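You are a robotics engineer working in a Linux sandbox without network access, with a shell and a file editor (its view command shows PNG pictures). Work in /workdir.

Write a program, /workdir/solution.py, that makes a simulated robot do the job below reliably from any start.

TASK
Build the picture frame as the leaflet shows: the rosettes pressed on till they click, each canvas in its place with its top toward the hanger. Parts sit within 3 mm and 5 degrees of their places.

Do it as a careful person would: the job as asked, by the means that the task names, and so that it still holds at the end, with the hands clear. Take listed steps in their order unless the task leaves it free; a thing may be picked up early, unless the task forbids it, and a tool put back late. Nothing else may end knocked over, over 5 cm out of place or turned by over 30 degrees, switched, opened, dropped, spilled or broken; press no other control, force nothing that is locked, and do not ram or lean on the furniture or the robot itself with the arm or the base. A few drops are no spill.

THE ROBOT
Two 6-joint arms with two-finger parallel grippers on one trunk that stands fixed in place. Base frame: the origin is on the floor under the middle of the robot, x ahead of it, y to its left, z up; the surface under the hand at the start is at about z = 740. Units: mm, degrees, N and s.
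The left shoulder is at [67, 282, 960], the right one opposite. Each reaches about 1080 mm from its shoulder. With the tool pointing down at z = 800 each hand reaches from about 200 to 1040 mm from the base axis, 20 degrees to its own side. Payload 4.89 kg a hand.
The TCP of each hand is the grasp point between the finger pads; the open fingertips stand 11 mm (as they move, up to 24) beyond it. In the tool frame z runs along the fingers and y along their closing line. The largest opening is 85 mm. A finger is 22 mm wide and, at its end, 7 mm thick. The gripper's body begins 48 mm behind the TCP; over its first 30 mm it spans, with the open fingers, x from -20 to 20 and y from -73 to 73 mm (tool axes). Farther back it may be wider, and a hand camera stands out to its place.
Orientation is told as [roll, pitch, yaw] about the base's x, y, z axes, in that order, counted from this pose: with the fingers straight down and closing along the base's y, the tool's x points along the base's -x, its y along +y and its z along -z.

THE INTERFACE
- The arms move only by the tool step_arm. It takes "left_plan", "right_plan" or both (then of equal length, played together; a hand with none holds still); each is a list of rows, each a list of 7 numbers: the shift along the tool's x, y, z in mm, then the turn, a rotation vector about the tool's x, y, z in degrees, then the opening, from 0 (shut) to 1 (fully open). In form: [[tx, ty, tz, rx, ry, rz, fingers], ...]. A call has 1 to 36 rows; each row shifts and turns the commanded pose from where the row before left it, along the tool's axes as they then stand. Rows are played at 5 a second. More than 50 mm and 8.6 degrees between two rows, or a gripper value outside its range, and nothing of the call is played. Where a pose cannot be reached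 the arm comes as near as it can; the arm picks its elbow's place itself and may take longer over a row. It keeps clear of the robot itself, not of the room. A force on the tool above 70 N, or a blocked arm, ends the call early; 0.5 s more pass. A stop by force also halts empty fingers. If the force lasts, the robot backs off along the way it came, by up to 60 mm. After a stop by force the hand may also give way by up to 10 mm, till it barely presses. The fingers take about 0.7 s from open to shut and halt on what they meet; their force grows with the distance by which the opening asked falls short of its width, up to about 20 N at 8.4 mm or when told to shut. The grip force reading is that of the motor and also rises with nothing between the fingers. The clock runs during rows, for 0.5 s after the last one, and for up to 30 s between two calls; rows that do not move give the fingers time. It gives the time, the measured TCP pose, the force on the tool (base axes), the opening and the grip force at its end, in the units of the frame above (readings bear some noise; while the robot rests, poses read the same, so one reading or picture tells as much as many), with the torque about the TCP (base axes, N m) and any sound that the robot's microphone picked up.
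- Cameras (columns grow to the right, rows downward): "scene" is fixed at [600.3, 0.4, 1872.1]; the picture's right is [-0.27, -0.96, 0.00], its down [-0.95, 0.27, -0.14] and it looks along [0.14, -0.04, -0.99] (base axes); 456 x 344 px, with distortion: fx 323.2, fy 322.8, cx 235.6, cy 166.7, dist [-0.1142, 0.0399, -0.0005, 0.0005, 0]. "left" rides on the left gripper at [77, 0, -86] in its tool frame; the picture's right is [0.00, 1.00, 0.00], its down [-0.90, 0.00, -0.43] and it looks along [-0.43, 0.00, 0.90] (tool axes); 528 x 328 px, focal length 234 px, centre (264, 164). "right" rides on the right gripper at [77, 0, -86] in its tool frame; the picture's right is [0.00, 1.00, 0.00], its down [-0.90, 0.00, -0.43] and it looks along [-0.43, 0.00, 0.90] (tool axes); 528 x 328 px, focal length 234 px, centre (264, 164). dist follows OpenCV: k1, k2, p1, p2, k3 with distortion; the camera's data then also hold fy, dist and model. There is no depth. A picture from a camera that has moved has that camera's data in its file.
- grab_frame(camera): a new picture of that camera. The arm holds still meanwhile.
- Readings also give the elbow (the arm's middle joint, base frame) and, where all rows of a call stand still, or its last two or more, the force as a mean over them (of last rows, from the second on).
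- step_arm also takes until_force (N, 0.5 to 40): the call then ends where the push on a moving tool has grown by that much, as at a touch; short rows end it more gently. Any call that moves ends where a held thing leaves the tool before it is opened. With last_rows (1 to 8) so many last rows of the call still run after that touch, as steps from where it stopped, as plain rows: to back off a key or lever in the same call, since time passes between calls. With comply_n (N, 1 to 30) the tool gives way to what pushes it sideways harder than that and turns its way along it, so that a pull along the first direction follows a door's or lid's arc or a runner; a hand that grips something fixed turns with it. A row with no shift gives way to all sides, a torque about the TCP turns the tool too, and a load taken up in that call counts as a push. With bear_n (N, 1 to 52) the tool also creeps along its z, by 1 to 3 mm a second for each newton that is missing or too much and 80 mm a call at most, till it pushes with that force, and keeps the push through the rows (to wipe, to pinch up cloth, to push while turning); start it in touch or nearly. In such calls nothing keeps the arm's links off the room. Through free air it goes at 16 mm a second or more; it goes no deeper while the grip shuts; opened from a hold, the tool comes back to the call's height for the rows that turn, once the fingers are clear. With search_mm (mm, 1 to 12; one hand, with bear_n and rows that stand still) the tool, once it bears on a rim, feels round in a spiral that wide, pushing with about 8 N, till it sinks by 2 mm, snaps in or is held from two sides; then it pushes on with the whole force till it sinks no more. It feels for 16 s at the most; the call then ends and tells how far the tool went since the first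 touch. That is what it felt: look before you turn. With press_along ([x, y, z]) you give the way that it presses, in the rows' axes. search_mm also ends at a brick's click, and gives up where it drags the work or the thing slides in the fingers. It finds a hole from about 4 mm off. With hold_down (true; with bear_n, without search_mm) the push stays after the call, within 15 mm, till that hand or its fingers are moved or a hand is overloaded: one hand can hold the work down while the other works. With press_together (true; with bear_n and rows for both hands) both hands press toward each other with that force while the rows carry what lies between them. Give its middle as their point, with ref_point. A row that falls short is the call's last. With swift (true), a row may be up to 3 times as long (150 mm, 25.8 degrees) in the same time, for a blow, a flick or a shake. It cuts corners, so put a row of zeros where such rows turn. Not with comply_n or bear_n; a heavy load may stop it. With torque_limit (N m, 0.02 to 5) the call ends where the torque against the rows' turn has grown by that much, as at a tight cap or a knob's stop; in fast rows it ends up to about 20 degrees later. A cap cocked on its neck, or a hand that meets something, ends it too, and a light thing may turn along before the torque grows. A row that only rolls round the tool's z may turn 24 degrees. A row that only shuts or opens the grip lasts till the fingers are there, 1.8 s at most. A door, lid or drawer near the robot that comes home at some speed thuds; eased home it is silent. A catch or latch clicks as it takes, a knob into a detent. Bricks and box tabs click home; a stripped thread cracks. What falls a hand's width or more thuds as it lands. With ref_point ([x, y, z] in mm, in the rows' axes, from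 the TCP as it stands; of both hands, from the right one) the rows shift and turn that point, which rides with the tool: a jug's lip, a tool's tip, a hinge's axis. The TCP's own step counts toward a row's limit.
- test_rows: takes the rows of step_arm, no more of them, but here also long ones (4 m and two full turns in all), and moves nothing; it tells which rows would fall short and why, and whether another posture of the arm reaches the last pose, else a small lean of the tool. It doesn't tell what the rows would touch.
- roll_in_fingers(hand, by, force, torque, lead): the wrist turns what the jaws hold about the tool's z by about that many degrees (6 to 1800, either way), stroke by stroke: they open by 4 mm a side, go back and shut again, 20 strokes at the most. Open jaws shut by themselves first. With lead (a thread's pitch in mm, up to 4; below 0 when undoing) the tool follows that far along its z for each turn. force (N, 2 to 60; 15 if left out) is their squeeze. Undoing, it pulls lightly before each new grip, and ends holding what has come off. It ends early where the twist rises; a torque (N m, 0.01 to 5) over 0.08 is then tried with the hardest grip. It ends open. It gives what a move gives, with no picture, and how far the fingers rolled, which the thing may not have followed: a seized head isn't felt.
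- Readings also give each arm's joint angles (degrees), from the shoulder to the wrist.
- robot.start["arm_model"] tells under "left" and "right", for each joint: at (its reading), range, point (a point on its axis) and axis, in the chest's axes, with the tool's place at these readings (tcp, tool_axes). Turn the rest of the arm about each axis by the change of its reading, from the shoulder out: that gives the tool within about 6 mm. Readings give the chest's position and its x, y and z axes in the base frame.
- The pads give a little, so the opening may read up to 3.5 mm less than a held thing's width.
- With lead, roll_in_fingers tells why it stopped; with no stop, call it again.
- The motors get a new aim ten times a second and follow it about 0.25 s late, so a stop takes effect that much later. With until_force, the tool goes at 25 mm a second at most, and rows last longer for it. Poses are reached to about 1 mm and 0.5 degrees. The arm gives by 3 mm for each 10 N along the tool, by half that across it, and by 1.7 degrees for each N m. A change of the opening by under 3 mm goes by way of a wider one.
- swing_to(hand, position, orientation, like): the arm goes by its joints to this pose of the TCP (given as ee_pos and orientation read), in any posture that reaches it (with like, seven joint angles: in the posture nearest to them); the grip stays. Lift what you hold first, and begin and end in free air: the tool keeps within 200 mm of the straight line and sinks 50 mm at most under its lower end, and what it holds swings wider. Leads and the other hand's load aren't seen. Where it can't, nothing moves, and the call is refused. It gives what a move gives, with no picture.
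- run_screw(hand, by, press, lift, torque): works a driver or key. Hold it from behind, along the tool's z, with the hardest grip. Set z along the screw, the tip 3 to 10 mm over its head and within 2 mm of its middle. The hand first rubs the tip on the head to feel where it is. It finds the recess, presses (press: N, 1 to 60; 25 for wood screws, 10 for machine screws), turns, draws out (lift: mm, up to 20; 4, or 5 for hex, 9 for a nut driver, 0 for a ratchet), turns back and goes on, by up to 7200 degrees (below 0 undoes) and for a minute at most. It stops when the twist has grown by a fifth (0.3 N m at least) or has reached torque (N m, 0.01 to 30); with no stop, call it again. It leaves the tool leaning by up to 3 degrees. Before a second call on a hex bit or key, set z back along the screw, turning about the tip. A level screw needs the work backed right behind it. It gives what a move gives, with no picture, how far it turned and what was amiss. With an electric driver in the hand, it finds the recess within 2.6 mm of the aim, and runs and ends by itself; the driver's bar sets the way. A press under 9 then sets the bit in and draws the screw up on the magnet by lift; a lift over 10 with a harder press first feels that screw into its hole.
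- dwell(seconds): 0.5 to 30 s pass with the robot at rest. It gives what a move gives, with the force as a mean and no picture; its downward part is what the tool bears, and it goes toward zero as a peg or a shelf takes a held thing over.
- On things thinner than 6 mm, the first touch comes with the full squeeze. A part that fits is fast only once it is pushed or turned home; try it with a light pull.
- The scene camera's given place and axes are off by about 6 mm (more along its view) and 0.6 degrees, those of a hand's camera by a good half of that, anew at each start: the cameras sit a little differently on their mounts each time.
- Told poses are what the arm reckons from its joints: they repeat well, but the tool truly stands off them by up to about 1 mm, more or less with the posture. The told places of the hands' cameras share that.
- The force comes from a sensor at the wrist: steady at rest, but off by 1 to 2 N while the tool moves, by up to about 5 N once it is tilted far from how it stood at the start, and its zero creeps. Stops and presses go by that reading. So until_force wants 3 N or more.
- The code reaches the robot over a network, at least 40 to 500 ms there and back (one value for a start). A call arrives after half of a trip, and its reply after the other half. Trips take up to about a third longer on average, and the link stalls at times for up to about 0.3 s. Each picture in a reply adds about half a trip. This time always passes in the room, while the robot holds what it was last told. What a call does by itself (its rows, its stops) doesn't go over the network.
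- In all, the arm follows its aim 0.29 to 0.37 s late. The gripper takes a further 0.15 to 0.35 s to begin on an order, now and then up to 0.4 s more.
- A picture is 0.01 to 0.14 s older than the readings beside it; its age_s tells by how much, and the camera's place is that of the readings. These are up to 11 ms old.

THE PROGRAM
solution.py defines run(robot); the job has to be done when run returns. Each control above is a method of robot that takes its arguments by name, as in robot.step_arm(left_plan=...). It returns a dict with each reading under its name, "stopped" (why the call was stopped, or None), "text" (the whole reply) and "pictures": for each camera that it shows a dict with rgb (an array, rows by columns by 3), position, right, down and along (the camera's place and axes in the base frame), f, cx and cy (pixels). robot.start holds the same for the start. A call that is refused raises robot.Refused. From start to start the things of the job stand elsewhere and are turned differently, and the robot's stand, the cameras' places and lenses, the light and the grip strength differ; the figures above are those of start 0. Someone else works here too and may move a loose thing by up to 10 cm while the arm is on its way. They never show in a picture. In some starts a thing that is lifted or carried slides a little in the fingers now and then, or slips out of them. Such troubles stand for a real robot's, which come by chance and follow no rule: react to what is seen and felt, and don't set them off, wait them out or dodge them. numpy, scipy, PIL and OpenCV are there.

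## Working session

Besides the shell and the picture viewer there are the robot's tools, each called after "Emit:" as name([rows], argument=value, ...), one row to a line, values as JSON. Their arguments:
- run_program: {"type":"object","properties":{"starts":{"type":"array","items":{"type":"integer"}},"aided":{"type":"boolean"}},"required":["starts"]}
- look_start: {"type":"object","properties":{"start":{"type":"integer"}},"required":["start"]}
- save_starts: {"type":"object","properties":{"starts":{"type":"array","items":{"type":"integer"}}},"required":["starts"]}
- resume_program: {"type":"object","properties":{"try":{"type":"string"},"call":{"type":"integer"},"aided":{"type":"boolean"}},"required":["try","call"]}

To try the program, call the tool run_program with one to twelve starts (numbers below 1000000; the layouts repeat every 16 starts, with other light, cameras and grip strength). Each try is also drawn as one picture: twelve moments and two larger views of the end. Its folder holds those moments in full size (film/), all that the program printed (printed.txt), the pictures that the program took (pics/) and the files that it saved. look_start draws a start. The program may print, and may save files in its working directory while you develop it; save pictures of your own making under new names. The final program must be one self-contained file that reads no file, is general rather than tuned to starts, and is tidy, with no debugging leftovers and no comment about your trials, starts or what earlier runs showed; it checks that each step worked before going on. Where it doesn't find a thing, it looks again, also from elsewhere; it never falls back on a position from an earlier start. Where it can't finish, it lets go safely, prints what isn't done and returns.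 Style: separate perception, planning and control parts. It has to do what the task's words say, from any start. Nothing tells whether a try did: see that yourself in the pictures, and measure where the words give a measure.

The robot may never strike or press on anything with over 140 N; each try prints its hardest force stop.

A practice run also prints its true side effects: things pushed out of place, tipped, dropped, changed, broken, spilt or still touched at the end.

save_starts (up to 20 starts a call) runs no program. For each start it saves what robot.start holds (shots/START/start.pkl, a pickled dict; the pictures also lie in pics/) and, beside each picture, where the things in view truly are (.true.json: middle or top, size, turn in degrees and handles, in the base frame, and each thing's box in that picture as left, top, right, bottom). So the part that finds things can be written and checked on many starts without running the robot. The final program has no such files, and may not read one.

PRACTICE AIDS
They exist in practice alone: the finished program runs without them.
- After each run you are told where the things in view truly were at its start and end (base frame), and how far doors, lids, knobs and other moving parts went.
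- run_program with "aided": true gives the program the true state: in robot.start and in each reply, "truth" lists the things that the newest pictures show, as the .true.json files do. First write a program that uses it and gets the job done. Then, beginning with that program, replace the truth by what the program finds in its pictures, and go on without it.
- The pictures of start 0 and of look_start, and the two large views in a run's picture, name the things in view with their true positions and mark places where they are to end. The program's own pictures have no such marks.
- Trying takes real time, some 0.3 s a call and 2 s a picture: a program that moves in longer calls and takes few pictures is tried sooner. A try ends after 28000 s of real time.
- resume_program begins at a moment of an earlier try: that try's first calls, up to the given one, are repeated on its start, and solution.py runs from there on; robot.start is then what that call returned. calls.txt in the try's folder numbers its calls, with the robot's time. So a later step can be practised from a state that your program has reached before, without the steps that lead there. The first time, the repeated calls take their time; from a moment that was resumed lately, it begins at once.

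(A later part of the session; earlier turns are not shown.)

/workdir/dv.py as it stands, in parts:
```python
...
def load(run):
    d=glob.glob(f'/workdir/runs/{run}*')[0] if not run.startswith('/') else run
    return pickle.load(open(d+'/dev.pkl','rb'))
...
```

```bash
cd /workdir; cat src/d_planning.py
```

```text
# ======================================================================================
# Planning
# ======================================================================================

CARRY_HEIGHT = TABLE_Z + 42     # of the lowest point of a hand or its load between two places
APPROACH = 45.0                 # height of a hand over its grip before it goes down
BACK_LIMIT = 1060.0             # x up to which a travelling hand is clear of the leaflet
LEANS = np.arange(-45, 46, 7.5)
STEEP_LEANS = (-45, -50, -55)
SIDE_LEANS = (-24, -20, -16, -10, 10, 16, 20, 24)
SKEWS = (-32, -24, -16, 16, 24, 32)
FERRY_COST = 2.0
WIDE_SLACK, NARROW_SLACK = 14.0, 7.0    # by which the fingers open wider than a part that they take
RELEASE_SLACK = 3.0             # by which the fingers open to let go of a part in the frame


class Arm:
    """The reach of one arm."""
    HAND_LENGTH, WRIST_LENGTH, SIDE_OFFSET = 242.0, 99.7, 133.3
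    MAX_STRETCH, MAX_ROLL, MIN_WRIST_Z = 809.0, 168.0, TABLE_Z + 85

    def __init__(self, name, start):
        self.name = name
        self.side = 1 if name == "left" else -1
        self.base = np.array(start["chest position"]) + start["arm_model"][name]["point"][0]

    def posture(self, tools):
        """For tool poses: the span from shoulder to wrist, the last joint's angle, and the wrist's height."""
        ahead = tools[..., :3, 2]
        wrist = tools[..., :3, 3] - self.HAND_LENGTH * ahead - self.base
        heading = (np.arctan2(wrist[..., 1], wrist[..., 0])
                   + self.side * np.arcsin(self.SIDE_OFFSET / np.hypot(wrist[..., 0], wrist[..., 1])))
        normal = np.stack([-np.sin(heading), np.cos(heading), np.zeros_like(heading)], -1)
        link = np.cross(ahead, normal)
        wrist = wrist - self.WRIST_LENGTH * link / np.linalg.norm(link, axis=-1, keepdims=True)
        roll = np.arctan2((normal * tools[..., :3, 0]).sum(-1), (normal * tools[..., :3, 1]).sum(-1))
        return np.sqrt((wrist ** 2).sum(-1) - self.SIDE_OFFSET ** 2), np.degrees(roll), wrist[..., 2] + self.base[2]

    def reaches(self, tools, spare=0.0):
        stretch, roll, height = self.posture(tools)
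        return ((stretch <= self.MAX_STRETCH - spare) & (abs(roll) <= self.MAX_ROLL - spare)
                & (height >= self.MIN_WRIST_Z) & (self.side * tools[..., 1, 3] > -320))

    def works_at(self, tools, spare=0.0):
        """Whether it reaches these poses, and those from which it comes down to them."""
        return self.reaches(tools, spare) & self.reaches(raised(tools, APPROACH), spare)

    @property
    def rest(self):
        return pose((560, 560 * self.side, 1000), TOOL_DOWN)

    def viewpoint(self, target, span, yaw=0.0, pitch=0.0):
        """A tool pose whose camera looks at the target from that far, leaning as much as reach requires."""
        outward = np.cross(target - self.base, UP)
        outward /= np.linalg.norm(outward)
        for lean in np.arange(0, 46, 5):
            rotation = twist(np.r_[0, 0, 0, lean * outward])[:3, :3] @ turn("z", yaw) @ turn("y", pitch) @ TOOL_DOWN
            tool = pose(target, rotation @ CAMERA_MOUNT[:3, :3]) @ pose((0, 0, -span)) @ inverse(CAMERA_MOUNT)
            if self.reaches(tool) and apply(tool, hand_points(MAX_OPENING))[:, 2].min() > CARRY_HEIGHT - 5:
                return tool
        return None


@cache
def hand_points(gap):
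    """Points on the outside of a hand with its camera, in the tool frame."""
    outline = Shape(4.0)
    for low, high in hand_boxes(gap):
        outline.block(low, high)
    directions = np.array([d for d in itertools.product((-1, 0, 1), repeat=3) if any(d)], float)
    housing = CAMERA_MOUNT[:3, 3] + 32 * directions / np.linalg.norm(directions, axis=1, keepdims=True)
    return np.vstack([outline.edges[0], corners_of(hand_boxes(gap)), housing])


def is_clear(points, obstacles, margin):
    """Whether the points can come straight down without touching the table or a level (shape, pose)."""
    points = points[points[:, 2] < CARRY_HEIGHT]
    for shape, place in obstacles:
        local = apply(inverse(place), points)[:, None]
        low, high = shape.boxes[:, 0], shape.boxes[:, 1]
        over = ((local[..., :2] > low[:, :2] - margin) & (local[..., :2] < high[:, :2] + margin)).all(2)
        if (over & (local[..., 2] < high[:, 2] + 1)).any():
            return False
    return bool((points[:, 2] > TABLE_Z + 0.5).all())


@dataclass(eq=False)
class Grip:
    """One way to hold a part. Poses are those of the tool in the part's frame."""
    approach: np.ndarray    # as the fingers shut
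    held: np.ndarray        # once the pads have set the part straight
    width: float
    cost: float
    slacks: tuple = (WIDE_SLACK, NARROW_SLACK)

    def points(self, tool, slack):
        """The hand's outline at a tool pose, from open by slack to shut on the part."""
        return apply(tool, np.vstack([hand_points(self.width), hand_points(self.width + slack)]))


def leaning_grip(kind, shift, yaw, width, lean):
    """The tool pose that centres the pads' contact on the part, with the tool leaning about their closing line."""
    rotation = turn("y", lean) @ TOOL_DOWN
    along, up = np.meshgrid(np.linspace(-FINGER_HALF_WIDTH, FINGER_HALF_WIDTH, 45), np.linspace(0, 20, 41))
    pad = np.c_[along.ravel(), np.zeros(along.size), finger_length(width) - up.ravel()] @ rotation.T
    height = kind.tip_height - pad[:, 2].min()
    touching = pad[pad[:, 2] + height < kind.size[2]]
    return level(shift, 0, 0, yaw) @ pose((-touching[:, 0].mean(), 0, height), rotation)


@cache
def grips_for(kind):
    """The grips that are exact enough to set a part into its place, cheapest first."""
    grips = []
    for (shift, yaw, width), lean in itertools.product(kind.grips, LEANS):
        tool = leaning_grip(kind, shift, yaw, width, lean)
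        sighted = all(shows_length(kind, inverse(tool) @ pose((slide, 0, 0)), width) for slide in (-3, 3))
        cost = (lean / 28) ** 2 + (shift / 70) ** 2 + 3 * (not sighted) + 0.4 * (width > 60)
        if apply(tool, hand_points(width))[:, 2].min() > 1 and apply(tool, CAMERA_MOUNT[:3, 3])[2] > 62:
            grips.append(Grip(tool, tool, width, cost))
    return sorted(grips, key=lambda grip: grip.cost)


def steep_grips(kind):
    for (shift, yaw, width), lean in itertools.product(kind.grips, STEEP_LEANS):
        for skew in (0, kind.symmetry / 2) if kind is ROSETTE else (0,):
            tool = leaning_grip(kind, shift, yaw + skew, width, lean)
            yield Grip(tool, tool, width, 1 + (lean / 28) ** 2 + (shift / 70) ** 2)


def turned_about_tips(grip, rotation):
    tips = pose(apply(grip.held, (0, 0, finger_length(grip.width))))
    return tips @ pose(rotation=rotation) @ inverse(tips) @ grip.held


def sideways_grips(kind):
    """The tool leans to a finger's side; the pads tip the bar as they shut."""
    for grip, lean in itertools.product(grips_for(kind), SIDE_LEANS):
        tool = turned_about_tips(grip, turn("x", lean))
        tool = raised(tool, 1.0 - grip.points(tool, NARROW_SLACK)[:, 2].min())
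        tips = apply(tool, [(x, y, finger_length(grip.width)) for y in (-grip.width / 2, grip.width / 2)
                            for x in (-FINGER_HALF_WIDTH, FINGER_HALF_WIDTH)])
        if tips[:, 2].reshape(2, 2).min(1).max() < kind.size[2] - 2.8:
            yield Grip(tool, grip.held, grip.width, grip.cost + 2 + (lean / 12) ** 2, (NARROW_SLACK,))


def skew_grips(kind):
    """The tool stands askew; the pads swing the bar round on the table as they shut."""
    for grip, skew in itertools.product(grips_for(kind), SKEWS):
        angle = np.radians(abs(skew))
        slack = round(grip.width * (1 / np.cos(angle) - 1) + 2 * FINGER_HALF_WIDTH * np.tan(angle) + WIDE_SLACK)
        if grip.held[2, 2] > -0.85:
            yield Grip(turned_about_tips(grip, turn("z", skew)), grip.held, grip.width,
                       grip.cost + 5 + (skew / 15) ** 2, (slack,))


@cache
def fetching_grips_for(kind):
    """The exact grips and rougher ones that reach farther, cheapest first."""
    grips = [*grips_for(kind), *steep_grips(kind)]
    if kind.landmarks:
        grips += [*sideways_grips(kind), *skew_grips(kind)]
    return sorted(grips, key=lambda grip: grip.cost)


@dataclass(eq=False)
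class Move:
    """One carry: a part goes to its slot, or to a spot from which it can be taken there."""
    arm: Arm
    part: Part
    turned: float           # by which of its symmetries the part's frame is turned for the grip
    grip: Grip
    slack: float            # by which the fingers open wider than the part
    target: np.ndarray
    slot: Slot
    cost: float

    @property
    def source(self):
        return self.part.place @ level(0, 0, 0, self.turned)


class Layout:
    """Where everything is thought to be."""

    def __init__(self, board, table_map):
        self.board = board
        self.table_map = table_map
        self.loose = []
        self.fitted = {}    # slot: the pose of its part in the board's frame

    def seat(self, slot):
        """Where the slot's part belongs. A canvas goes midway between the walls of its cell as they stand."""
        shift = np.zeros(3)
        for wall, place in self.fitted.items():
            along, off, _ = apply(inverse(wall.seat), slot.seat[:3, 3])
            if slot.kind.motif and wall.kind.landmarks and abs(off) < 50:
                across = wall.seat[:3, 1]
                shift += across * (across @ (apply(place, (along, 0, 0)) - apply(wall.seat, (along, 0, 0)))) / 2
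        return self.board @ pose(shift) @ slot.seat

    def frame(self, without=None):
        """The board and what is on it, as (shape, pose)."""
        return [(BOARD.shape, self.board)] + [(slot.kind.shape, self.board @ place)
                                              for slot, place in self.fitted.items() if slot is not without]

    def bodies(self, without=None):
        return self.frame() + [(part.kind.shape, part.place) for part in self.loose if part is not without]

    def near(self, place, without=None):
        return [body for body in self.bodies(without)
                if distance(body[1], place) < 230 + np.linalg.norm(body[0].corners[-1])]

    def touches_leaflet(self, points):
        return self.table_map.lookup(self.table_map.leaflet, points).any()


class Planner:
    """Chooses arms, grips and the order of the parts within a step."""

    def __init__(self, arms, layout):
        self.arms, self.layout = arms, layout

    def placings(self, slot):
        """The (arm, grip) with which a part can be set into the slot, cheapest first."""
        seat = raised(self.layout.seat(slot), slot.kind.release_height)
        obstacles = self.layout.frame(without=slot)
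        result = []
        for grip in grips_for(slot.kind):
            tool = seat @ grip.held
            arms = [arm for arm in self.arms if arm.works_at(tool, spare=3)]
            if arms and is_clear(grip.points(tool, RELEASE_SLACK), obstacles, 0.7):
                result += [(arm, grip) for arm in arms]
        return result

    def picking(self, arm, part, place, grip):
        """(turn, slack) with which the arm can take a part at that place by the grip, or None."""
        for turned in np.arange(0, 360, part.kind.symmetry):
            tool = place @ level(0, 0, 0, turned) @ grip.approach
            if not arm.works_at(tool, spare=-5 * (grip.cost > 3.5)):
                continue
            obstacles = self.layout.near(tool, without=part)
            for slack in np.minimum(grip.slacks, MAX_OPENING - grip.width):
                points = grip.points(tool, slack)
                if grip.approach is not grip.held:
                    swept = apply(tool @ inverse(grip.held), part.kind.shape.edges[0])
                    points = np.vstack([points, np.maximum(swept, (-np.inf, -np.inf, TABLE_Z + 1))])
                if is_clear(points, obstacles, 2.0) and not self.layout.touches_leaflet(points):
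                    return turned, slack
        return None

    def direct(self, part, slot, placings):
        for arm, grip in placings:
            way = self.picking(arm, part, part.place, grip)
            if way:
                cost = grip.cost + 0.3 * (way[1] < WIDE_SLACK) + distance(part.place, self.layout.seat(slot)) / 2000
                return Move(arm, part, way[0], grip, way[1], self.layout.seat(slot), slot, cost)
        return None

    def free_spots(self, part):
        """Level poses on the bare table, with room for the fingers all round."""
        table_map = self.layout.table_map
        free = table_map.top & ~table_map.covered_by(Part(BOARD, self.layout.board), 20)
        for other in self.layout.loose:
            if other is not part:
                free &= ~table_map.covered_by(other, 0)
        room = cv2.distanceTransform(free.astype(np.uint8), cv2.DIST_L2, 3) * table_map.STEP > 24
        yaws = np.arange(0, 360, 15 if part.kind is not ROSETTE else 45)
        spots = np.array([level(x, y, TABLE_Z, yaw) for x in range(660, 961, 20) for y in range(-520, 521, 20)
                          for yaw in yaws])
        length, width, _ = part.kind.size
        outline = np.array([(x, y, 0, 1) for x in np.linspace(-length / 2, length / 2, 9)
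                            for y in (-width / 2, 0, width / 2)])
        points = np.einsum("nij,kj->nki", spots, outline)
        return spots[table_map.lookup(room, points.reshape(-1, 4)).reshape(len(spots), -1).all(1)]

    def ferry(self, part, slot, placings):
        """A carry to a spot on the table from which the part can go to the slot."""
        spots = self.free_spots(part)
        seat = self.layout.seat(slot)
        detour = sum(np.linalg.norm(spots[:, :2, 3] - place[:2, 3], axis=1) for place in (part.place, seat))
        onward = np.full(len(spots), np.inf)
        for arm, grip in placings[:12]:
            onward = np.minimum(onward, np.where(arm.works_at(spots @ grip.held, spare=10), grip.cost, np.inf))
        best = None
        for grip, arm in itertools.product(fetching_grips_for(part.kind), self.arms):
            floor = FERRY_COST + 0.4 * grip.cost
            if not np.isfinite(onward).any() or best and floor + onward.min() >= best.cost - 0.3:
                break
            way = self.picking(arm, part, part.place, grip)
            if way:
                costs = np.where(arm.works_at(spots @ grip.held, spare=6), floor + onward + detour / 2000, np.inf)
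                if costs.min() < (best.cost if best else np.inf):
                    best = Move(arm, part, way[0], grip, way[1], spots[costs.argmin()], None, costs.min())
        return best

    def move_for(self, part, slot, placings):
        move = self.direct(part, slot, placings)
        if placings and (move is None or move.cost > FERRY_COST + placings[0][1].cost + 0.3):
            options = [option for option in (move, self.ferry(part, slot, placings)) if option]
            move = min(options, key=lambda option: option.cost, default=None)
        return move

    def next_move(self, slots):
        """The cheapest carry of the best pairing of loose parts with these slots, and its slot."""
        parts = [part for part in self.layout.loose if any(part.kind is slot.kind for slot in slots)]
        costs, placings = np.full((len(slots), len(parts)), 1e6), [self.placings(slot) for slot in slots]
        for (i, slot), (j, part) in itertools.product(enumerate(slots), enumerate(parts)):
            if part.kind is slot.kind and placings[i]:
                move = self.direct(part, slot, placings[i])
                costs[i, j] = min(move.cost if move else np.inf, FERRY_COST + placings[i][0][1].cost + 0.5)
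        for i, j in sorted(zip(*linear_sum_assignment(costs)), key=lambda pair: costs[pair]):
            move = costs[i, j] < 1e6 and self.move_for(parts[j], slots[i], placings[i])
            if move:
                return move, slots[i]
        return None, None


def yaw_and_lean(tool):
    """Splits a tool's orientation into a turn about the upright and a lean in the turned frame."""
    axis = np.cross(-UP, tool[:3, 2])
    lean = axis / (np.linalg.norm(axis) + 1e-12) * np.degrees(np.arccos(np.clip(-tool[2, 2], -1, 1)))
    yaw = yaw_of(twist(np.r_[0, 0, 0, -lean])[:3, :3] @ tool[:3, :3] @ TOOL_DOWN)
    return yaw, turn("z", -yaw) @ lean


def route(arm, start, goal, outline):
    """Tool poses from start to goal that keep an outline (tool frame) over the parts and off the leaflet."""
    def made_safe(tool):
        points = apply(tool, outline)
        tool = pose((min(0, BACK_LIMIT - points[:, 0].max()), 0, max(0, CARRY_HEIGHT - points[:, 2].min()))) @ tool
        inward = np.r_[arm.base[:2] - tool[:2, 3], 0]
        while arm.posture(tool)[0] > arm.MAX_STRETCH + 1:
            tool = pose(3 * inward / np.linalg.norm(inward)) @ tool
        return tool

    def at_height_of(tool, other):
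        return raised(tool, max(0, other[2, 3] - tool[2, 3]))

    (yaw, lean), (goal_yaw, goal_lean) = yaw_and_lean(start), yaw_and_lean(goal)
    if distance(start, goal) < 12 and np.linalg.norm(untwist(inverse(start) @ goal)[3:]) < 4:
        return [goal]
    candidates = []
    for swing in wrap(goal_yaw - yaw) + np.array([0, -360, 360]):
        count = 2 + int(max(distance(start, goal) / 35, abs(swing) / 7, np.linalg.norm(goal_lean - lean) / 7))
        tools = [made_safe(pose(start[:3, 3] + share * (goal[:3, 3] - start[:3, 3]), turn("z", yaw + share * swing))
                           @ twist(np.r_[0, 0, 0, lean + share * (goal_lean - lean)]) @ pose(rotation=TOOL_DOWN))
                 for share in np.linspace(0, 1, count)]
        candidates.append((abs(np.unwrap(arm.posture(np.array(tools))[1], period=360)).max(), tools))
        if candidates[-1][0] < 174:
            break
    tools = min(candidates, key=lambda candidate: candidate[0])[1]
    return [at_height_of(start, tools[0]), *tools, at_height_of(goal, tools[-1]), goal]
```

```bash
cd /workdir; cat src/e_control.py src/f_job.py
```

```text
# ======================================================================================
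# Control
# ======================================================================================

class Setback(Exception):
    """A step did not work, but the job can go on after a fresh look."""


@dataclass
class Load:
    """What a hand holds."""
    kind: Kind
    held: np.ndarray    # its pose in the tool frame
    width: float

    @classmethod
    def taken(cls, kind, grip, place):
        """The load once the pads have centred and straightened a part at that place in the tool frame."""
        pinched = np.array([apply(grip.held, (0, 0, finger_length(grip.width)))[0], 0, kind.size[2] / 2])
        middle = apply(place, pinched) * (1, 0, 1)
        return cls(kind, pose(middle, grip.held[:3, :3].T) @ pose(-pinched), grip.width)

    @property
    def grip_point(self):
        return np.array([0, 0, finger_length(self.width) - 4])


class Hand:
    """Moves one arm and takes the pictures of its camera."""
    ROWS_PER_CALL = 36

    def __init__(self, robot, name):
        self.robot, self.name = robot, name
        self.arm = Arm(name, robot.start)
        self.camera = Camera(CAMERA_MOUNT)
        self.reading = robot.start
        self.opening = MAX_OPENING
        self.load = None
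        self.clicked = False

    @property
    def tool(self):
        angles = Rotation.from_euler("xyz", self.reading[self.name + "_orientation"], degrees=True)
        return pose(self.reading[self.name + "_ee_pos"], angles.as_matrix() @ TOOL_DOWN)

    @property
    def gap(self):
        return self.reading[self.name + "_finger_gap"]

    @property
    def force(self):
        return np.array(self.reading[self.name + "_force"])

    @property
    def outline(self):
        """Points round the hand and its load, in the tool frame."""
        if self.load is None:
            return hand_points(round(self.opening))
        return np.vstack([hand_points(self.load.width), apply(self.load.held, self.load.kind.shape.corners)])

    @property
    def is_holding(self):
        return self.load is not None and -4 < self.gap - self.load.width < 3

    def look(self):
        picture = self.robot.grab_frame(camera=self.name)["pictures"][self.name]
        return View(picture, self.camera, self.tool[:3, 3], self.load.width if self.is_holding else self.gap)

    def play(self, rows, **options):
        """Plays rows of shifts and turns. Returns why they were stopped, or None."""
        plan = [[*map(float, row), self.opening / MAX_OPENING] for row in rows]
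        for first in range(0, len(plan), self.ROWS_PER_CALL):
            rows_of_call = {self.name + "_plan": plan[first:first + self.ROWS_PER_CALL]}
            self.reading = self.robot.step_arm(**rows_of_call, **options)
            self.clicked |= "snap" in self.reading["text"] or "click" in self.reading["text"]
            if self.reading["stopped"]:
                break
        return self.reading["stopped"]

    def follow(self, tools, stride=35.0, swing=7.0, **options):
        """Goes through the poses in rows of at most stride mm and swing degrees."""
        rows, last = [], self.tool
        for tool in tools:
            way = untwist(inverse(last) @ tool)
            count = int(np.ceil(max(np.linalg.norm(way[:3]) / stride, np.linalg.norm(way[3:]) / swing) - 1e-3))
            stops = [twist(way * i / max(count, 1)) for i in range(count + 1)]
            rows += [untwist(inverse(a) @ b) for a, b in zip(stops, stops[1:])]
            last = tool if count else last
        return self.play(rows or [np.zeros(6)], **options)

    def travel(self, goal, opening=None):
        """Goes to a pose over the parts. The fingers take the new opening on the way."""
        if opening is not None:
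            self.opening = opening
        stopped = self.follow(route(self.arm, self.tool, goal, self.outline))
        if stopped:
            raise Setback(f"the {self.name} arm was stopped: {stopped}")

    def rise(self, least=0.0):
        """Goes straight up until it is over the parts."""
        height = max(least, CARRY_HEIGHT - apply(self.tool, self.outline)[:, 2].min())
        if height > 0:
            self.follow([raised(self.tool, min(height, 5)), raised(self.tool, height)], stride=14)

    def set_opening(self, opening):
        self.opening = float(np.clip(opening, 0, MAX_OPENING))
        self.play([np.zeros(6)])

    def lower(self, height, force=5.0, stride=2.0):
        """Goes straight down to that height of the TCP. Returns whether it got there without a touch."""
        return not self.follow([raised(self.tool, height - self.tool[2, 3])], stride=stride, until_force=force)

    def feel_for_seat(self, force):
        """Bears down and feels round in a spiral until the load sinks in."""
        self.play([np.zeros(6)] * 4, bear_n=force, search_mm=4, press_along=[float(v) for v in -self.tool[2, :3]])

    def miss(self, goal):
        """How the middle of the load stands off where it would at the goal, and its ends by its yaw."""
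        now, wanted = self.tool @ self.load.held, goal @ self.load.held
        swing = np.radians(wrap(yaw_of(now) - yaw_of(wanted)))
        return now[:3, 3] - wanted[:3, 3], abs(swing) * self.load.kind.size[0] / 2

    def settle(self, goal):
        """Works the load onto its goal. The joints stick, so each try swings those that have to move."""
        for attempt in range(7):
            shift, swing = self.miss(goal)
            tolerance = 0.4 + 0.04 * attempt
            if swing > tolerance:
                aim = self.tool @ twist(untwist(inverse(self.tool) @ goal) * 0.8)
                loosen = twist((0, 0, 0, 0, 0, 1.2))
            elif np.hypot(*shift[:2]) + swing / 2 > 1.1 * tolerance:
                aim, loosen = pose(-0.8 * shift) @ self.tool, pose()
            else:
                return
            self.follow([pose((0, 1.5, 3)) @ aim @ loosen, raised(aim, 1.5), aim])


# ======================================================================================
# The job
# ======================================================================================

SURVEY_TARGETS = ((790, 430), (790, 130), (980, 130), (980, 430))
CALIBRATION_VIEWS = ((220, 0, 0), (160, 50, 0), (160, 95, 0), (160, 135, 0), (160, 0, -30), (160, -45, 0),
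                     (160, -90, -25), (160, -135, 0))
GOOD_SUPPORT = 0.5


class Job:
    """Looks, plans and carries until the frame is built."""

    def __init__(self, robot):
        self.hands = {name: Hand(robot, name) for name in ("left", "right")}
        self.layout = self.planner = None

    def use(self, name):
        """Returns a hand, with the other one out of its way."""
        for hand in self.hands.values():
            if hand.name != name and distance(hand.tool, hand.arm.rest) > 20:
                hand.travel(hand.arm.rest, MAX_OPENING)
        return self.hands[name]

    # ---- looking round -----------------------------------------------------------------

    def views_from(self, hand, viewpoints):
        views = []
        for tool in viewpoints:
            if tool is not None:
                hand.travel(tool, MAX_OPENING)
                views.append(hand.look())
        return views

    def survey(self):
        """Pictures of the whole table."""
        views = []
        for name in self.hands:
            hand = self.use(name)
            targets = [np.array([x, y * hand.arm.side, TABLE_Z]) for x, y in SURVEY_TARGETS]
            views += self.views_from(hand, [hand.arm.viewpoint(target, 345) for target in targets])
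        return views

    def calibrate(self, name, board):
        hand = self.use(name)
        side = hand.arm.side
        target = board[:3, 3] + (-30, 50 * side, 0)
        views = self.views_from(hand, [hand.arm.viewpoint(target, span, yaw * side, pitch)
                                       for span, yaw, pitch in CALIBRATION_VIEWS])
        return calibrate(views, board), views

    def get_ready(self):
        views = self.survey()
        board = detect(TableMap(views), views, {BOARD: 1}, [])[0].place
        close_views = []
        for name in ("right", "left"):
            board, more = self.calibrate(name, board)
            close_views += more
        if hanger_side(close_views, board) < 0:
            board = board @ level(0, 0, 0, 180)
        self.layout = Layout(board, TableMap(views))
        self.planner = Planner([hand.arm for hand in self.hands.values()], self.layout)
        self.look_for_parts(views)

    def wanted(self):
        """How many parts of each kind are neither in the frame nor known to lie somewhere."""
        needed = [slot.kind for slot in SLOTS if slot not in self.layout.fitted]
        counts = {kind: needed.count(kind) - sum(part.kind is kind for part in self.layout.loose) for kind in needed}
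        return {kind: count for kind, count in counts.items() if count > 0}

    def look_for_parts(self, views, low=None, high=None):
        layout = self.layout
        table_map = TableMap(views) if low is None else TableMap(views, low, high)
        layout.loose += detect(table_map, views, self.wanted(), [Part(BOARD, layout.board), *layout.loose],
                               layout.table_map)

    def look_near(self, hand, place):
        """Looks for the missing parts round a place, from two sides if need be."""
        views = []
        for yaw in (0, 70 * hand.arm.side):
            views += self.views_from(hand, [hand.arm.viewpoint(np.r_[place[:2, 3], TABLE_Z], 330, yaw)])
            if views:
                self.look_for_parts(views, place[:2, 3] - 280, place[:2, 3] + 280)
            if not self.wanted():
                return

    # ---- one carry ---------------------------------------------------------------------

    def sight_part(self, hand, part, shift):
        """Checks that a part lies where it was, and refines its place."""
        view = hand.look()
        place, support = fit_lying([view], part, self.layout.near(part.place, without=part), shift)
        if support < GOOD_SUPPORT:
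            self.layout.loose.remove(part)
            raise Setback(f"the {part.kind.name} is not where it was")
        part.place = place
        if part.kind.motif:
            match, upright = motif_match(view, part.kind, place)
            if upright < 0:
                part.place = place @ level(0, 0, 0, 180)
                raise Setback(f"the {part.kind.name} lies the other way up")

    def pick(self, hand, move):
        part, grip = move.part, move.grip
        hand.travel(raised(move.source @ grip.approach, APPROACH), grip.width + move.slack)
        self.sight_part(hand, part, 6)
        goal = move.source @ grip.approach
        hand.follow([raised(goal, 28)], stride=10)
        hand.follow([goal], stride=5, until_force=8)
        self.sight_part(hand, part, 3)
        if abs(hand.tool[2, 3] - goal[2, 3]) > 2.5 or distance(hand.tool, move.source @ grip.approach) > 3.5:
            raise Setback(f"the fingers did not get round the {part.kind.name}")
        hand.load = Load.taken(part.kind, grip, inverse(hand.tool) @ move.source)
        hand.set_opening(0)
        self.layout.loose.remove(part)
        if not hand.is_holding:
            hand.load = None
            hand.set_opening(grip.width + move.slack)
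            raise Setback(f"the fingers missed the {part.kind.name}")
        hand.rise()

    def let_go(self, hand, slack):
        hand.set_opening(hand.load.width + slack)
        hand.load = None
        hand.rise(30)

    def sight_load(self, hand):
        """Looks how the load sits in the fingers."""
        load = hand.load
        if not hand.is_holding:
            raise Setback(f"the {load.kind.name} has left the fingers")
        view = hand.look()
        fits = []
        for doubt in (1, 2, 4):
            held, support = fit_held(view, load.kind, load.held, load.grip_point, doubt)
            fits.append((support - 0.02 * doubt, held))
            if support > 0.7:
                break
        support, held = max(fits, key=lambda fit: fit[0])
        if support > 0.35:
            load.held = held
        return view

    def sight_frame(self, view, occluders):
        board, support = fit_frame([view], self.layout.frame(), occluders)
        if support < 0.35:
            raise Setback("the board is not where it was")
        self.layout.board = board

    def aim_at_slot(self, hand, slot):
        """The tool pose that seats the load, from one picture of both the load and the frame."""
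        view = self.sight_load(hand)
        self.sight_frame(view, [(slot.kind.shape, view.tool @ hand.load.held)])
        return self.layout.seat(slot) @ inverse(hand.load.held)

    def put_down(self, hand, spot):
        """Sets the load on the table."""
        kind = hand.load.kind
        hand.travel(raised(spot, CARRY_HEIGHT - TABLE_Z) @ inverse(hand.load.held))
        self.sight_load(hand)
        goal = spot @ inverse(hand.load.held)
        hand.follow([raised(goal, 25)], stride=10)
        if hand.lower(goal[2, 3] + 4, 6, stride=5):
            hand.lower(goal[2, 3] - 1.5, 4)
        self.layout.loose.append(Part(kind, spot))
        self.let_go(hand, NARROW_SLACK)

    def height_over_seat(self, hand, slot):
        """How high the highest corner of the load's underside stands over its seat."""
        underside = slot.kind.shape.corners[::2]
        return apply(inverse(self.layout.seat(slot)) @ hand.tool @ hand.load.held, underside)[:, 2].max()

    def insert(self, hand, slot):
        """Takes the load to its slot and sets it in."""
        kind = slot.kind
        seat = self.layout.seat(slot)
        hand.travel(raised(seat, CARRY_HEIGHT - seat[2, 3]) @ inverse(hand.load.held))
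        for _ in range(4):
            goal = self.aim_at_slot(hand, slot)
            entry = raised(goal, kind.entry_height + 3)
            hand.follow([entry], stride=8)
            hand.settle(entry)
            hand.clicked = False
            hand.lower(goal[2, 3] + (kind.release_height or -1.5))
            if self.height_over_seat(hand, slot) > kind.release_height + 2.5 and hand.is_holding:
                hand.feel_for_seat(10)
            if kind is ROSETTE:
                if not hand.clicked and self.height_over_seat(hand, slot) < 4:
                    hand.lower(goal[2, 3] - 10, 20, stride=1)
                if hand.clicked:
                    return
            self.sight_load(hand)
            if self.height_over_seat(hand, slot) < kind.release_height + 2.5:
                return
            hand.rise()
        raise Setback(f"the {slot.label} does not go in")

    def verify(self, hand, slot):
        """Looks whether the part that was let go sits in its slot."""
        view, layout = hand.look(), self.layout
        self.sight_frame(view, [(slot.kind.shape, layout.seat(slot))])
        place, support = fit_fitted([view], slot.kind, layout.seat(slot), layout.frame())
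        layout.fitted[slot] = inverse(layout.board) @ place

    def carry(self, move):
        hand = self.use(move.arm.name)
        self.pick(hand, move)
        if move.slot is None:
            self.put_down(hand, move.target)
            return
        self.insert(hand, move.slot)
        self.let_go(hand, RELEASE_SLACK if move.slot.kind.motif else NARROW_SLACK)
        self.verify(hand, move.slot)

    def recover(self, hand):
        """Empties the hand and looks for what went missing."""
        place = hand.tool
        if hand.is_holding:
            raise RuntimeError("still holding")
        hand.load = None
        hand.rise()
        if self.wanted():
            self.look_near(hand, place)

    def build(self):
        for step in STEPS:
            for _ in range(2 * len(step) + 4):
                slots = [slot for slot in step if slot not in self.layout.fitted]
                if not slots:
                    break
                if any(slot.kind in self.wanted() for slot in slots):
                    self.look_for_parts(self.survey())
                move, slot = self.planner.next_move(slots)
                if move is None:
                    return
                try:
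                    self.carry(move)
                except Setback as setback:
                    print(setback)
                    self.recover(self.hands[move.arm.name])
            else:
                return


def run(robot):
    job = Job(robot)
    job.get_ready()
    job.build()
    for hand in job.hands.values():
        hand.travel(hand.arm.rest, MAX_OPENING)
```

```bash
cd /workdir; cat src/dev.py dv.py sm.py lg.sh; ls runs tmp
```

```text
# ---- development aids (not part of the final program) ----
import pickle, time, os, sys, traceback
np.set_printoptions(precision=2, suppress=True, linewidth=220)
DEV = dict(n=0, calls=0, log=[], views=[], t0=time.time())
def _log(*a):
    DEV['log'].append(f"[{DEV['calls']}] " + ' '.join(str(x) for x in a))
def _mv(a, b):
    return untwist(inverse(a) @ b)
def _wrap(owner, name, after=None, before=None):
    old = owner[name] if isinstance(owner, dict) else getattr(owner, name)
    def new(*a, **k):
        s = before(*a, **k) if before else None
        r = old(*a, **k)
        if after: after(r, s, *a, **k)
        return r
    if isinstance(owner, dict): owner[name] = new
    else: setattr(owner, name, new)
class _Robot:
    def __init__(s, r): s.r = r; s.start = r.start; s.Refused = r.Refused
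    def grab_frame(s, **k):
        DEV['calls'] += 1; t = time.time(); r = s.r.grab_frame(**k); DEV['tp'] = DEV.get('tp', 0) + time.time() - t; return r
    def step_arm(s, **k):
        DEV['calls'] += 1; t = time.time(); r = s.r.step_arm(**k); DEV['ts'] = DEV.get('ts', 0) + time.time() - t
        h = 'left' if 'left_plan' in k else 'right'
        opt = {a: b for a, b in k.items() if 'plan' not in a}
        extra = [l for l in r['text'].split('\n') if not any(l.startswith(p) for p in ('left_', 'right_', 'clock', 'chest'))]
        _log('   step', h, len(k[h + '_plan']), opt or '', 't', r['clock'], r[h + '_ee_pos'], r[h + '_orientation'], 'F', r[h + '_force'], 'gap', r[h + '_finger_gap'], ' | '.join(extra)[:300])
        return r
def _look(v, s, hand):
    v.n = DEV['n']; DEV['n'] += 1
    DEV['views'].append(dict(n=v.n, call=DEV['calls'], hand=hand.name, rgb=v.rgb, tool=v.tool, gap=v.gap, focal=v.focal, centre=v.centre, mount=hand.camera.mount, bleed=hand.camera.bleed, table=hand.camera.table_colour, fits=[]))
    _log('   look', v.n)
_wrap(Hand, 'look', _look)
_KINDS = {k.name: k for k in [BOARD] + [s.kind for s in SLOTS]}
_SHAPES = {id(k.shape): k.name for k in _KINDS.values()}
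def _note(views, what, kind, before, after, support, occ=()):
    for v in views:
        DEV['views'][v.n]['fits'].append(dict(what=what, kind=kind.name, before=before, after=after, support=support, occ=[(_SHAPES[id(s)], p) for s, p in occ]))
    _log('  ', what, kind.name, [v.n for v in views], f'sup {support:.2f}', 'moved', _mv(before, after), 'at', after[:3, 3], f'{yaw_of(after):.1f}')
G = globals()
_wrap(G, 'fit_lying', lambda r, s, views, part, occluders=(), *a, **k: _note(views, 'lying', part.kind, part.place, r[0], r[1], occluders))
_wrap(G, 'fit_held', lambda r, s, view, kind, held, *a, **k: _note([view], 'held', kind, view.tool @ held, view.tool @ r[0], r[1]))
_wrap(G, 'fit_frame', lambda r, s, views, bodies, occ=(), *a, **k: _note(views, 'board', BOARD, bodies[0][1], r[0], r[1], list(occ) + bodies[1:]))
_wrap(G, 'fit_fitted', lambda r, s, views, kind, place, occ, *a, **k: _note(views, 'fitted', kind, place, r[0], r[1], occ))
_wrap(G, 'calibrate', lambda r, s, views, board: _log('calibrate', len(views), None if r is None else (r[:3, 3], yaw_of(r)), _mv(CAMERA_MOUNT, views[0].camera.mount), views[0].camera.bleed))
_wrap(G, 'detect', lambda r, s, *a, **k: _log('detect', [(p.kind.name, p.place[:2, 3].round().tolist(), round(yaw_of(p.place)), round(float(p.score), 2)) for p in r]))
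_wrap(Hand, 'miss', lambda r, s, hand, goal: _log('   miss', r[0], f'{r[1]:.2f}'))
_wrap(Job, 'height_over_seat', lambda r, s, *a: _log(f'   height {r:.1f}'))
_wrap(G, 'motif_match', lambda r, s, view, kind, *a, **k: _log('   motif', kind.name, np.array(r)))
def _gs(g):
    y, l = yaw_and_lean(g.approach); return f"x{apply(g.held,(0,0,24))[0]:.0f} yaw{y:.0f} lean{l[1]:.0f} side{l[0]:.0f} w{g.width:.0f}"
def _state(job):
    L = job.layout
    return dict(cams={n: (h.camera.mount, h.camera.bleed, h.camera.table_colour, h.opening) for n, h in job.hands.items()}, board=L.board,
                loose=[(p.kind.name, p.place) for p in L.loose], fitted={SLOTS.index(s): p for s, p in L.fitted.items()})
def _carry(job, move, *a, **k):
    DEV.setdefault('states', {})[DEV['calls']] = _state(job); DEV['map'] = (job.layout.table_map.top, job.layout.table_map.leaflet)
    _log('CARRY', move.part.kind.name, move.part.place[:2, 3], move.arm.name, _gs(move.grip), 'slack', move.slack, '->', move.slot.label if move.slot else ('spot', move.target[:2, 3], round(yaw_of(move.target))), f'cost {move.cost:.2f} real {time.time()-DEV["t0"]:.0f}s')
_wrap(Job, 'carry', None, _carry)
_old_init = Setback.__init__
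def _sb(self, *a): _old_init(self, *a); _log('SETBACK', *a)
Setback.__init__ = _sb
_run = run
def run(robot):
    try:
        _run(_Robot(robot))
    except Exception:
        _log(traceback.format_exc()); print(traceback.format_exc()[-700:])
    finally:
        open('log.txt', 'w').write('\n'.join(DEV['log']) + '\n')
        pickle.dump({k: DEV.get(k) for k in ('views', 'states', 'map')}, open('dev.pkl', 'wb'))
        print('calls', DEV['calls'], 'views', DEV['n'], f'real {time.time()-DEV["t0"]:.0f}s (steps {DEV.get("ts",0):.0f} pics {DEV.get("tp",0):.0f} cpu {time.process_time():.0f})')
"""dv.py RUN scale cols n... : views with fitted outlines -> tmp/a.png"""
import sys,pickle,glob
from sol import *
KINDS={k.name:k for k in [BOARD]+[s.kind for s in SLOTS]}
def load(run):
    d=glob.glob(f'/workdir/runs/{run}*')[0] if not run.startswith('/') else run
    return pickle.load(open(d+'/dev.pkl','rb'))
def mkview(v,cam=None):
    w=View.__new__(View); w.tool=v['tool']; w.gap=v['gap']; w.rgb=v['rgb']; w.focal=v['focal']; w.centre=v['centre']; w.size=np.array(v['rgb'].shape[1::-1]); w.camera=cam or Camera(v['mount'],v['bleed'],v['table']); w.n=v['n']; return w
def occ(f): return [(KINDS[n].shape,p) for n,p in f['occ']]
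def draw(w,items,sc,label=''):
    im=cv2.resize(w.rgb[...,::-1],None,fx=sc,fy=sc,interpolation=cv2.INTER_CUBIC)
    for kind,place,oc,col in items:
        pts,_=w.visible_edges(kind.shape,place,oc)
        for u,v in (w.project(pts)+.5)*sc-.5: cv2.circle(im,(int(round(u)),int(round(v))),1 if sc>1.4 else 0,col,-1)
    cv2.putText(im,label,(4,16),0,.55,(0,0,255),2); return im
def tile(ims,cols):
    while len(ims)%cols: ims.append(ims[0]*0)
    cv2.imwrite('/workdir/tmp/a.png',np.vstack([np.hstack(ims[i:i+cols]) for i in range(0,len(ims),cols)]))
if __name__=='__main__':
    D=load(sys.argv[1]); sc=float(sys.argv[2]); ims=[]
    for a in sys.argv[4:]:
        v=D['views'][int(a.rstrip('p'))]; w=mkview(v)
        ims.append(draw(w,[] if a.endswith('p') else [(KINDS[f['kind']],f['after'],occ(f),(255,0,255) if f['what']=='board' else (255,255,0)) for f in v['fits']],sc,a))
    tile(ims,int(sys.argv[3]))
"""sm.py RUN : one line per carry"""
import sys,glob,re
for d in sorted(glob.glob(f'/workdir/runs/{sys.argv[1]}*')):
    print('==',d.split('/')[-1]); blocks=open(d+'/log.txt').read().split('CARRY ')
    for i,b in enumerate(blocks[1:],1):
        h=b.split('\n')[0]; m=re.match(r'(.*?) \[.*?\] (left|right) (.*?) slack \S+ -> (.*) cost',h)
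        ev=[]
        for l in b.split('\n')[1:]:
            if 'search_mm' in l: ev.append('S'+(re.search(r'first touch: \[(.*?)\]',l).group(1).replace(' ','') if 'first touch: [' in l else '?'))
            if 'snap' in l: ev.append('snap')
            if 'thud' in l: ev.append('THUD')
            if 'passed its limit' in l: ev.append('FORCE')
            if 'out of reach' in l: ev.append('REACH')
            if ' height ' in l: ev.append('h'+l.split()[-1])
            if 'SETBACK' in l: ev.append('!'+l.split('SETBACK ')[1][4:40]+'!')
            if ' fitted ' in l:
                mm=re.search(r'sup (\S+) moved \[(.*?)\]',l); v=[float(x) for x in mm.group(2).split()]; ev.append(f'V{mm.group(1)}({v[0]:.1f},{v[1]:.1f},{v[2]:.1f},{v[5]:.1f})')
        sup=[float(x) for x in re.findall(r'held .*? sup (\S+)',b)]; bs=[float(x) for x in re.findall(r'board board .*? sup (\S+)',b)]; ly=[float(x) for x in re.findall(r'lying .*? sup (\S+)',b)]
        line=f"{i:2d} {m.group(1)[:13]:13s} {m.group(2)[0]} {m.group(3).replace(' side-0','').replace(' side0','').replace('yaw','y').replace('lean','l')}{' *' if 'spot' in m.group(4) else ''} m{b.count(' miss ')} sup {min(ly,default=0):.2f}/{min(sup,default=0):.2f}/{min(bs,default=0):.2f} "+' '.join(ev)
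        if len(sys.argv)<3 or re.search(r' S|!|THUD|FORCE|REACH',line): print(line[:260])
#!/bin/bash
# lg.sh RUN from to : compact log between carries
f=$(ls -d /workdir/runs/$1* | head -1)/log.txt
awk -v a=$2 -v b=${3:-$2} '/CARRY/{c++} c>=a&&c<=b' $f | grep -v "  look " | sed -E 's/(left|right) joints allow a turn[^|]*\|?//; s/stopped in row ([0-9]+) \((left|right) hand\): the force on the tool changed by as much as[^|]*/TOUCH@\1/; s/stops so far[^|]*\|?//; s/step (left|right) //; s/ +/ /g; s/, /,/g; s/.until_force.: /uf/' | cut -c1-${W:-230}
runs:
002_start1
003_start0
004_start0
005_start1
005_start15
005_start5
006_start1
007_start2
008_start9
009_start9
010_start9
011_start0
011_start15
011_start7
011_start9

tmp:
a.png
b.png
cal_15_left.pkl
cal_15_right.pkl
cal_1_left.pkl
cal_1_right.pkl
cal_5_left.pkl
cal_5_right.pkl
core.py
fitb.py
fitb2.py
fitp.py
l.py
lf.py
m0.png
m1.png
m2.png
m3.png
mkmotifs.py
mot.py
motifs.pkl
o.py
s0.pkl
t.py
t1.py
t2.py
```

```bash
cd /workdir; python3 sm.py 011_start9; python3 - <<'P'
from dv import *
for r in ('011_start9','011_start15'):
    D=load(r)
    print(r,[(v['n'],round(v['gap']),''.join(f['what'][0] for f in v['fits'])) for v in D['views'][24:]])
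P
```

```text
== 011_start9
 1 long rail     l x-41 y0 l7 w23 m4 sup 0.58/0.62/0.90 h1.8 h2.7 h1.7 h2.0 V0.72(-0.5,-0.1,0.1,-0.1)
 2 long rail     l x-50 y0 l0 w23 m3 sup 0.54/0.75/0.91 h1.8 h2.3 V0.34(0.7,0.1,-0.5,0.0)
 3 short rail    r x0 y0 l0 w23 m2 sup 0.62/0.78/0.52 h2.1 h2.1 V0.87(-0.2,0.2,0.5,-0.1)
 4 short rail    r x-38 y0 l-15 w23 m3 sup 0.99/0.37/0.70 h0.7 h1.1 V0.94(0.1,0.5,0.2,-0.1)
 5 rosette       r x0 y0 l0 w21 m4 sup 0.88/0.83/0.81 snap h0.9 V0.82(0.8,-0.5,0.0,1.8)
 6 rosette       r x-1 y0 l7 w21 m1 sup 0.86/0.96/0.79 snap h1.6 V1.00(0.6,0.1,0.0,1.0)
 7 rosette       l x1 y0 l-7 w21 m2 sup 0.61/0.90/0.73 snap h1.1 V0.83(0.3,0.1,0.0,-4.7)
 8 rosette       r x-1 y135 l-7 w21 m1 sup 0.89/0.95/0.76 snap h1.0 V0.90(-0.8,0.3,0.0,0.3)
 9 long divider  r x-1 y180 l-7 w8 m1 sup 0.99/0.75/0.80 h3.9 S-5.3,-4.2,-3.8 h1.7 V0.91(-0.6,-1.0,0.3,-0.1)
10 short divider r x-21 y0 l0 w8 m2 sup 1.00/0.80/0.70 h7.0 S-2.0,-0.7,-6.5 h1.0 V1.00(-1.4,-0.6,0.1,0.0)
11 short divider r x-28 y0 l0 w8 m11 sup 1.00/0.80/0.63 h6.5 S-3.1,0.6,-5.8 h3.8 h7.9 S-3.4,0.0,-6.2 h1.4 V1.00(-0.5,0.5,0.1,-0.2)
12 hill canvas   l x0 y0 l0 w50 m2 sup 0.97/0.81/0.74 h9.3 S0.4,0.7,-0.2 h2.6 V0.95(1.1,-1.3,-0.8,-0.1)
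13 palm canvas   l x0 y0 l0 w50 m0 sup 0.02/0.00/0.00 !palm canvas is not where it was!
14 palm canvas   l x0 y0 l0 w50 m0 sup 0.74/0.00/0.00 !palm canvas lies the other way up!
15 palm canvas   l x0 y0 l0 w50 m0 sup 1.00/0.00/0.00 !palm canvas lies the other way up!
16 palm canvas   l x0 y0 l0 w50 m2 sup 0.89/0.95/0.69 h3.1 h2.7 V0.81(1.0,-0.2,0.1,0.2)
17 poppy canvas  l x0 y0 l0 w50 m6 sup 0.78/0.83/0.54 h9.0 S1.7,1.5,-0.1 h11.2 h9.8 S0.6,3.4,-0.3 h9.6 h3.7 h3.7 V0.74(-0.7,-1.0,1.5,0.2)
18 cat canvas    l x-2 y0 l7 w50 m6 sup 0.67/0.86/0.52 h3.6 h3.8 V0.93(-0.2,0.3,-0.0,-0.2)
19 sunflower can l x2 y0 l-7 w50 m15 sup 0.86/0.60/0.58 h3.7 h8.2 h4.1 h11.2 h4.1 h8.7 h4.0 h8.6 !sunflower canvas does not go in!
011_start9 [(24, 37, 'l'), (25, 37, 'l'), (26, 23, 'hb'), (27, 23, 'hhh'), (28, 23, 'hhhb'), (29, 23, 'hhh'), (30, 30, 'bf'), (31, 37, 'l'), (32, 37, 'l'), (33, 23, 'hb'), (34, 23, 'h'), (35, 30, 'bf'), (36, 37, 'l'), (37, 37, 'l'), (38, 23, 'hb'), (39, 23, 'h'), (40, 30, 'bf'), (41, 37, 'l'), (42, 37, 'l'), (43, 23, 'hb'), (44, 23, 'hhh'), (45, 30, 'bf'), (46, 35, 'l'), (47, 35, 'l'), (48, 21, 'hb'), (49, 28, 'bf'), (50, 35, 'l'), (51, 35, 'l'), (52, 21, 'hb'), (53, 28, 'bf'), (54, 35, 'l'), (55, 35, 'l'), (56, 21, 'hb'), (57, 28, 'bf'), (58, 36, 'l'), (59, 36, 'l'), (60, 21, 'hb'), (61, 28, 'bf'), (62, 22, 'l'), (63, 22, 'l'), (64, 8, 'hb'), (65, 8, 'h'), (66, 15, 'bf'), (67, 22, 'l'), (68, 22, 'l'), (69, 8, 'hb'), (70, 8, 'h'), (71, 15, 'bf'), (72, 22, 'l'), (73, 22, 'l'), (74, 8, 'hb'), (75, 8, 'h'), (76, 8, 'hb'), (77, 8, 'h'), (78, 15, 'bf'), (79, 64, 'l'), (80, 64, 'l'), (81, 50, 'hb'), (82, 50, 'h'), (83, 53, 'bf'), (84, 64, 'l'), (85, 85, 'l'), (86, 64, 'l'), (87, 64, 'l'), (88, 64, 'l'), (89, 64, 'l'), (90, 64, 'l'), (91, 50, 'hb'), (92, 50, 'h'), (93, 53, 'bf'),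 (94, 64, 'l'), (95, 64, 'l'), (96, 50, 'hb'), (97, 50, 'h'), (98, 50, 'hb'), (99, 50, 'h'), (100, 50, 'hb'), (101, 50, 'h'), (102, 53, 'bf'), (103, 64, 'l'), (104, 64, 'l'), (105, 50, 'hb'), (106, 50, 'h'), (107, 53, 'bf'), (108, 64, 'l'), (109, 64, 'l'), (110, 50, 'hb'), (111, 50, 'hhh'), (112, 50, 'hb'), (113, 50, 'hh'), (114, 50, 'hb'), (115, 50, 'h'), (116, 50, 'hb'), (117, 50, 'h')]
011_start15 [(24, 37, 'l'), (25, 37, 'l'), (26, 23, 'hb'), (27, 23, 'hhh'), (28, 30, 'bf'), (29, 37, 'l'), (30, 37, 'l'), (31, 23, 'hhhb'), (32, 23, 'hhh'), (33, 23, 'hhhb'), (34, 23, 'hhh'), (35, 23, 'hhhb'), (36, 23, 'hhh'), (37, 30, 'bf'), (38, 38, 'l'), (39, 38, 'l'), (40, 23, 'hhb'), (41, 23, 'h'), (42, 30, 'bf'), (43, 37, 'l'), (44, 37, 'l'), (45, 23, 'hhb'), (46, 23, 'h'), (47, 30, 'bf'), (48, 35, 'l'), (49, 35, 'l'), (50, 21, 'hb'), (51, 28, 'bf'), (52, 36, 'l'), (53, 36, 'l'), (54, 21, 'hb'), (55, 28, 'bf'), (56, 36, 'l'), (57, 36, 'l'), (58, 21, 'hb'), (59, 28, 'bf'), (60, 35, 'l'), (61, 35, 'l'), (62, 21, 'hb'), (63, 28, 'bf'), (64, 22, 'l'), (65, 22, 'l'), (66, 8, 'hb'), (67, 8, 'hhh'), (68, 15, 'bf'), (69, 22, 'l'), (70, 22, 'l'), (71, 8, 'hb'), (72, 8, 'h'), (73, 8, 'hb'), (74, 8, 'h'), (75, 8, 'hhhb'), (76, 8, 'hh'), (77, 8, 'hb'), (78, 8, 'hhh')]
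```

```bash
cd /workdir; python3 dv.py 011_start9 1.5 2 69p 64p 26p 48p 81p 79p
```

```text
(no output)
```

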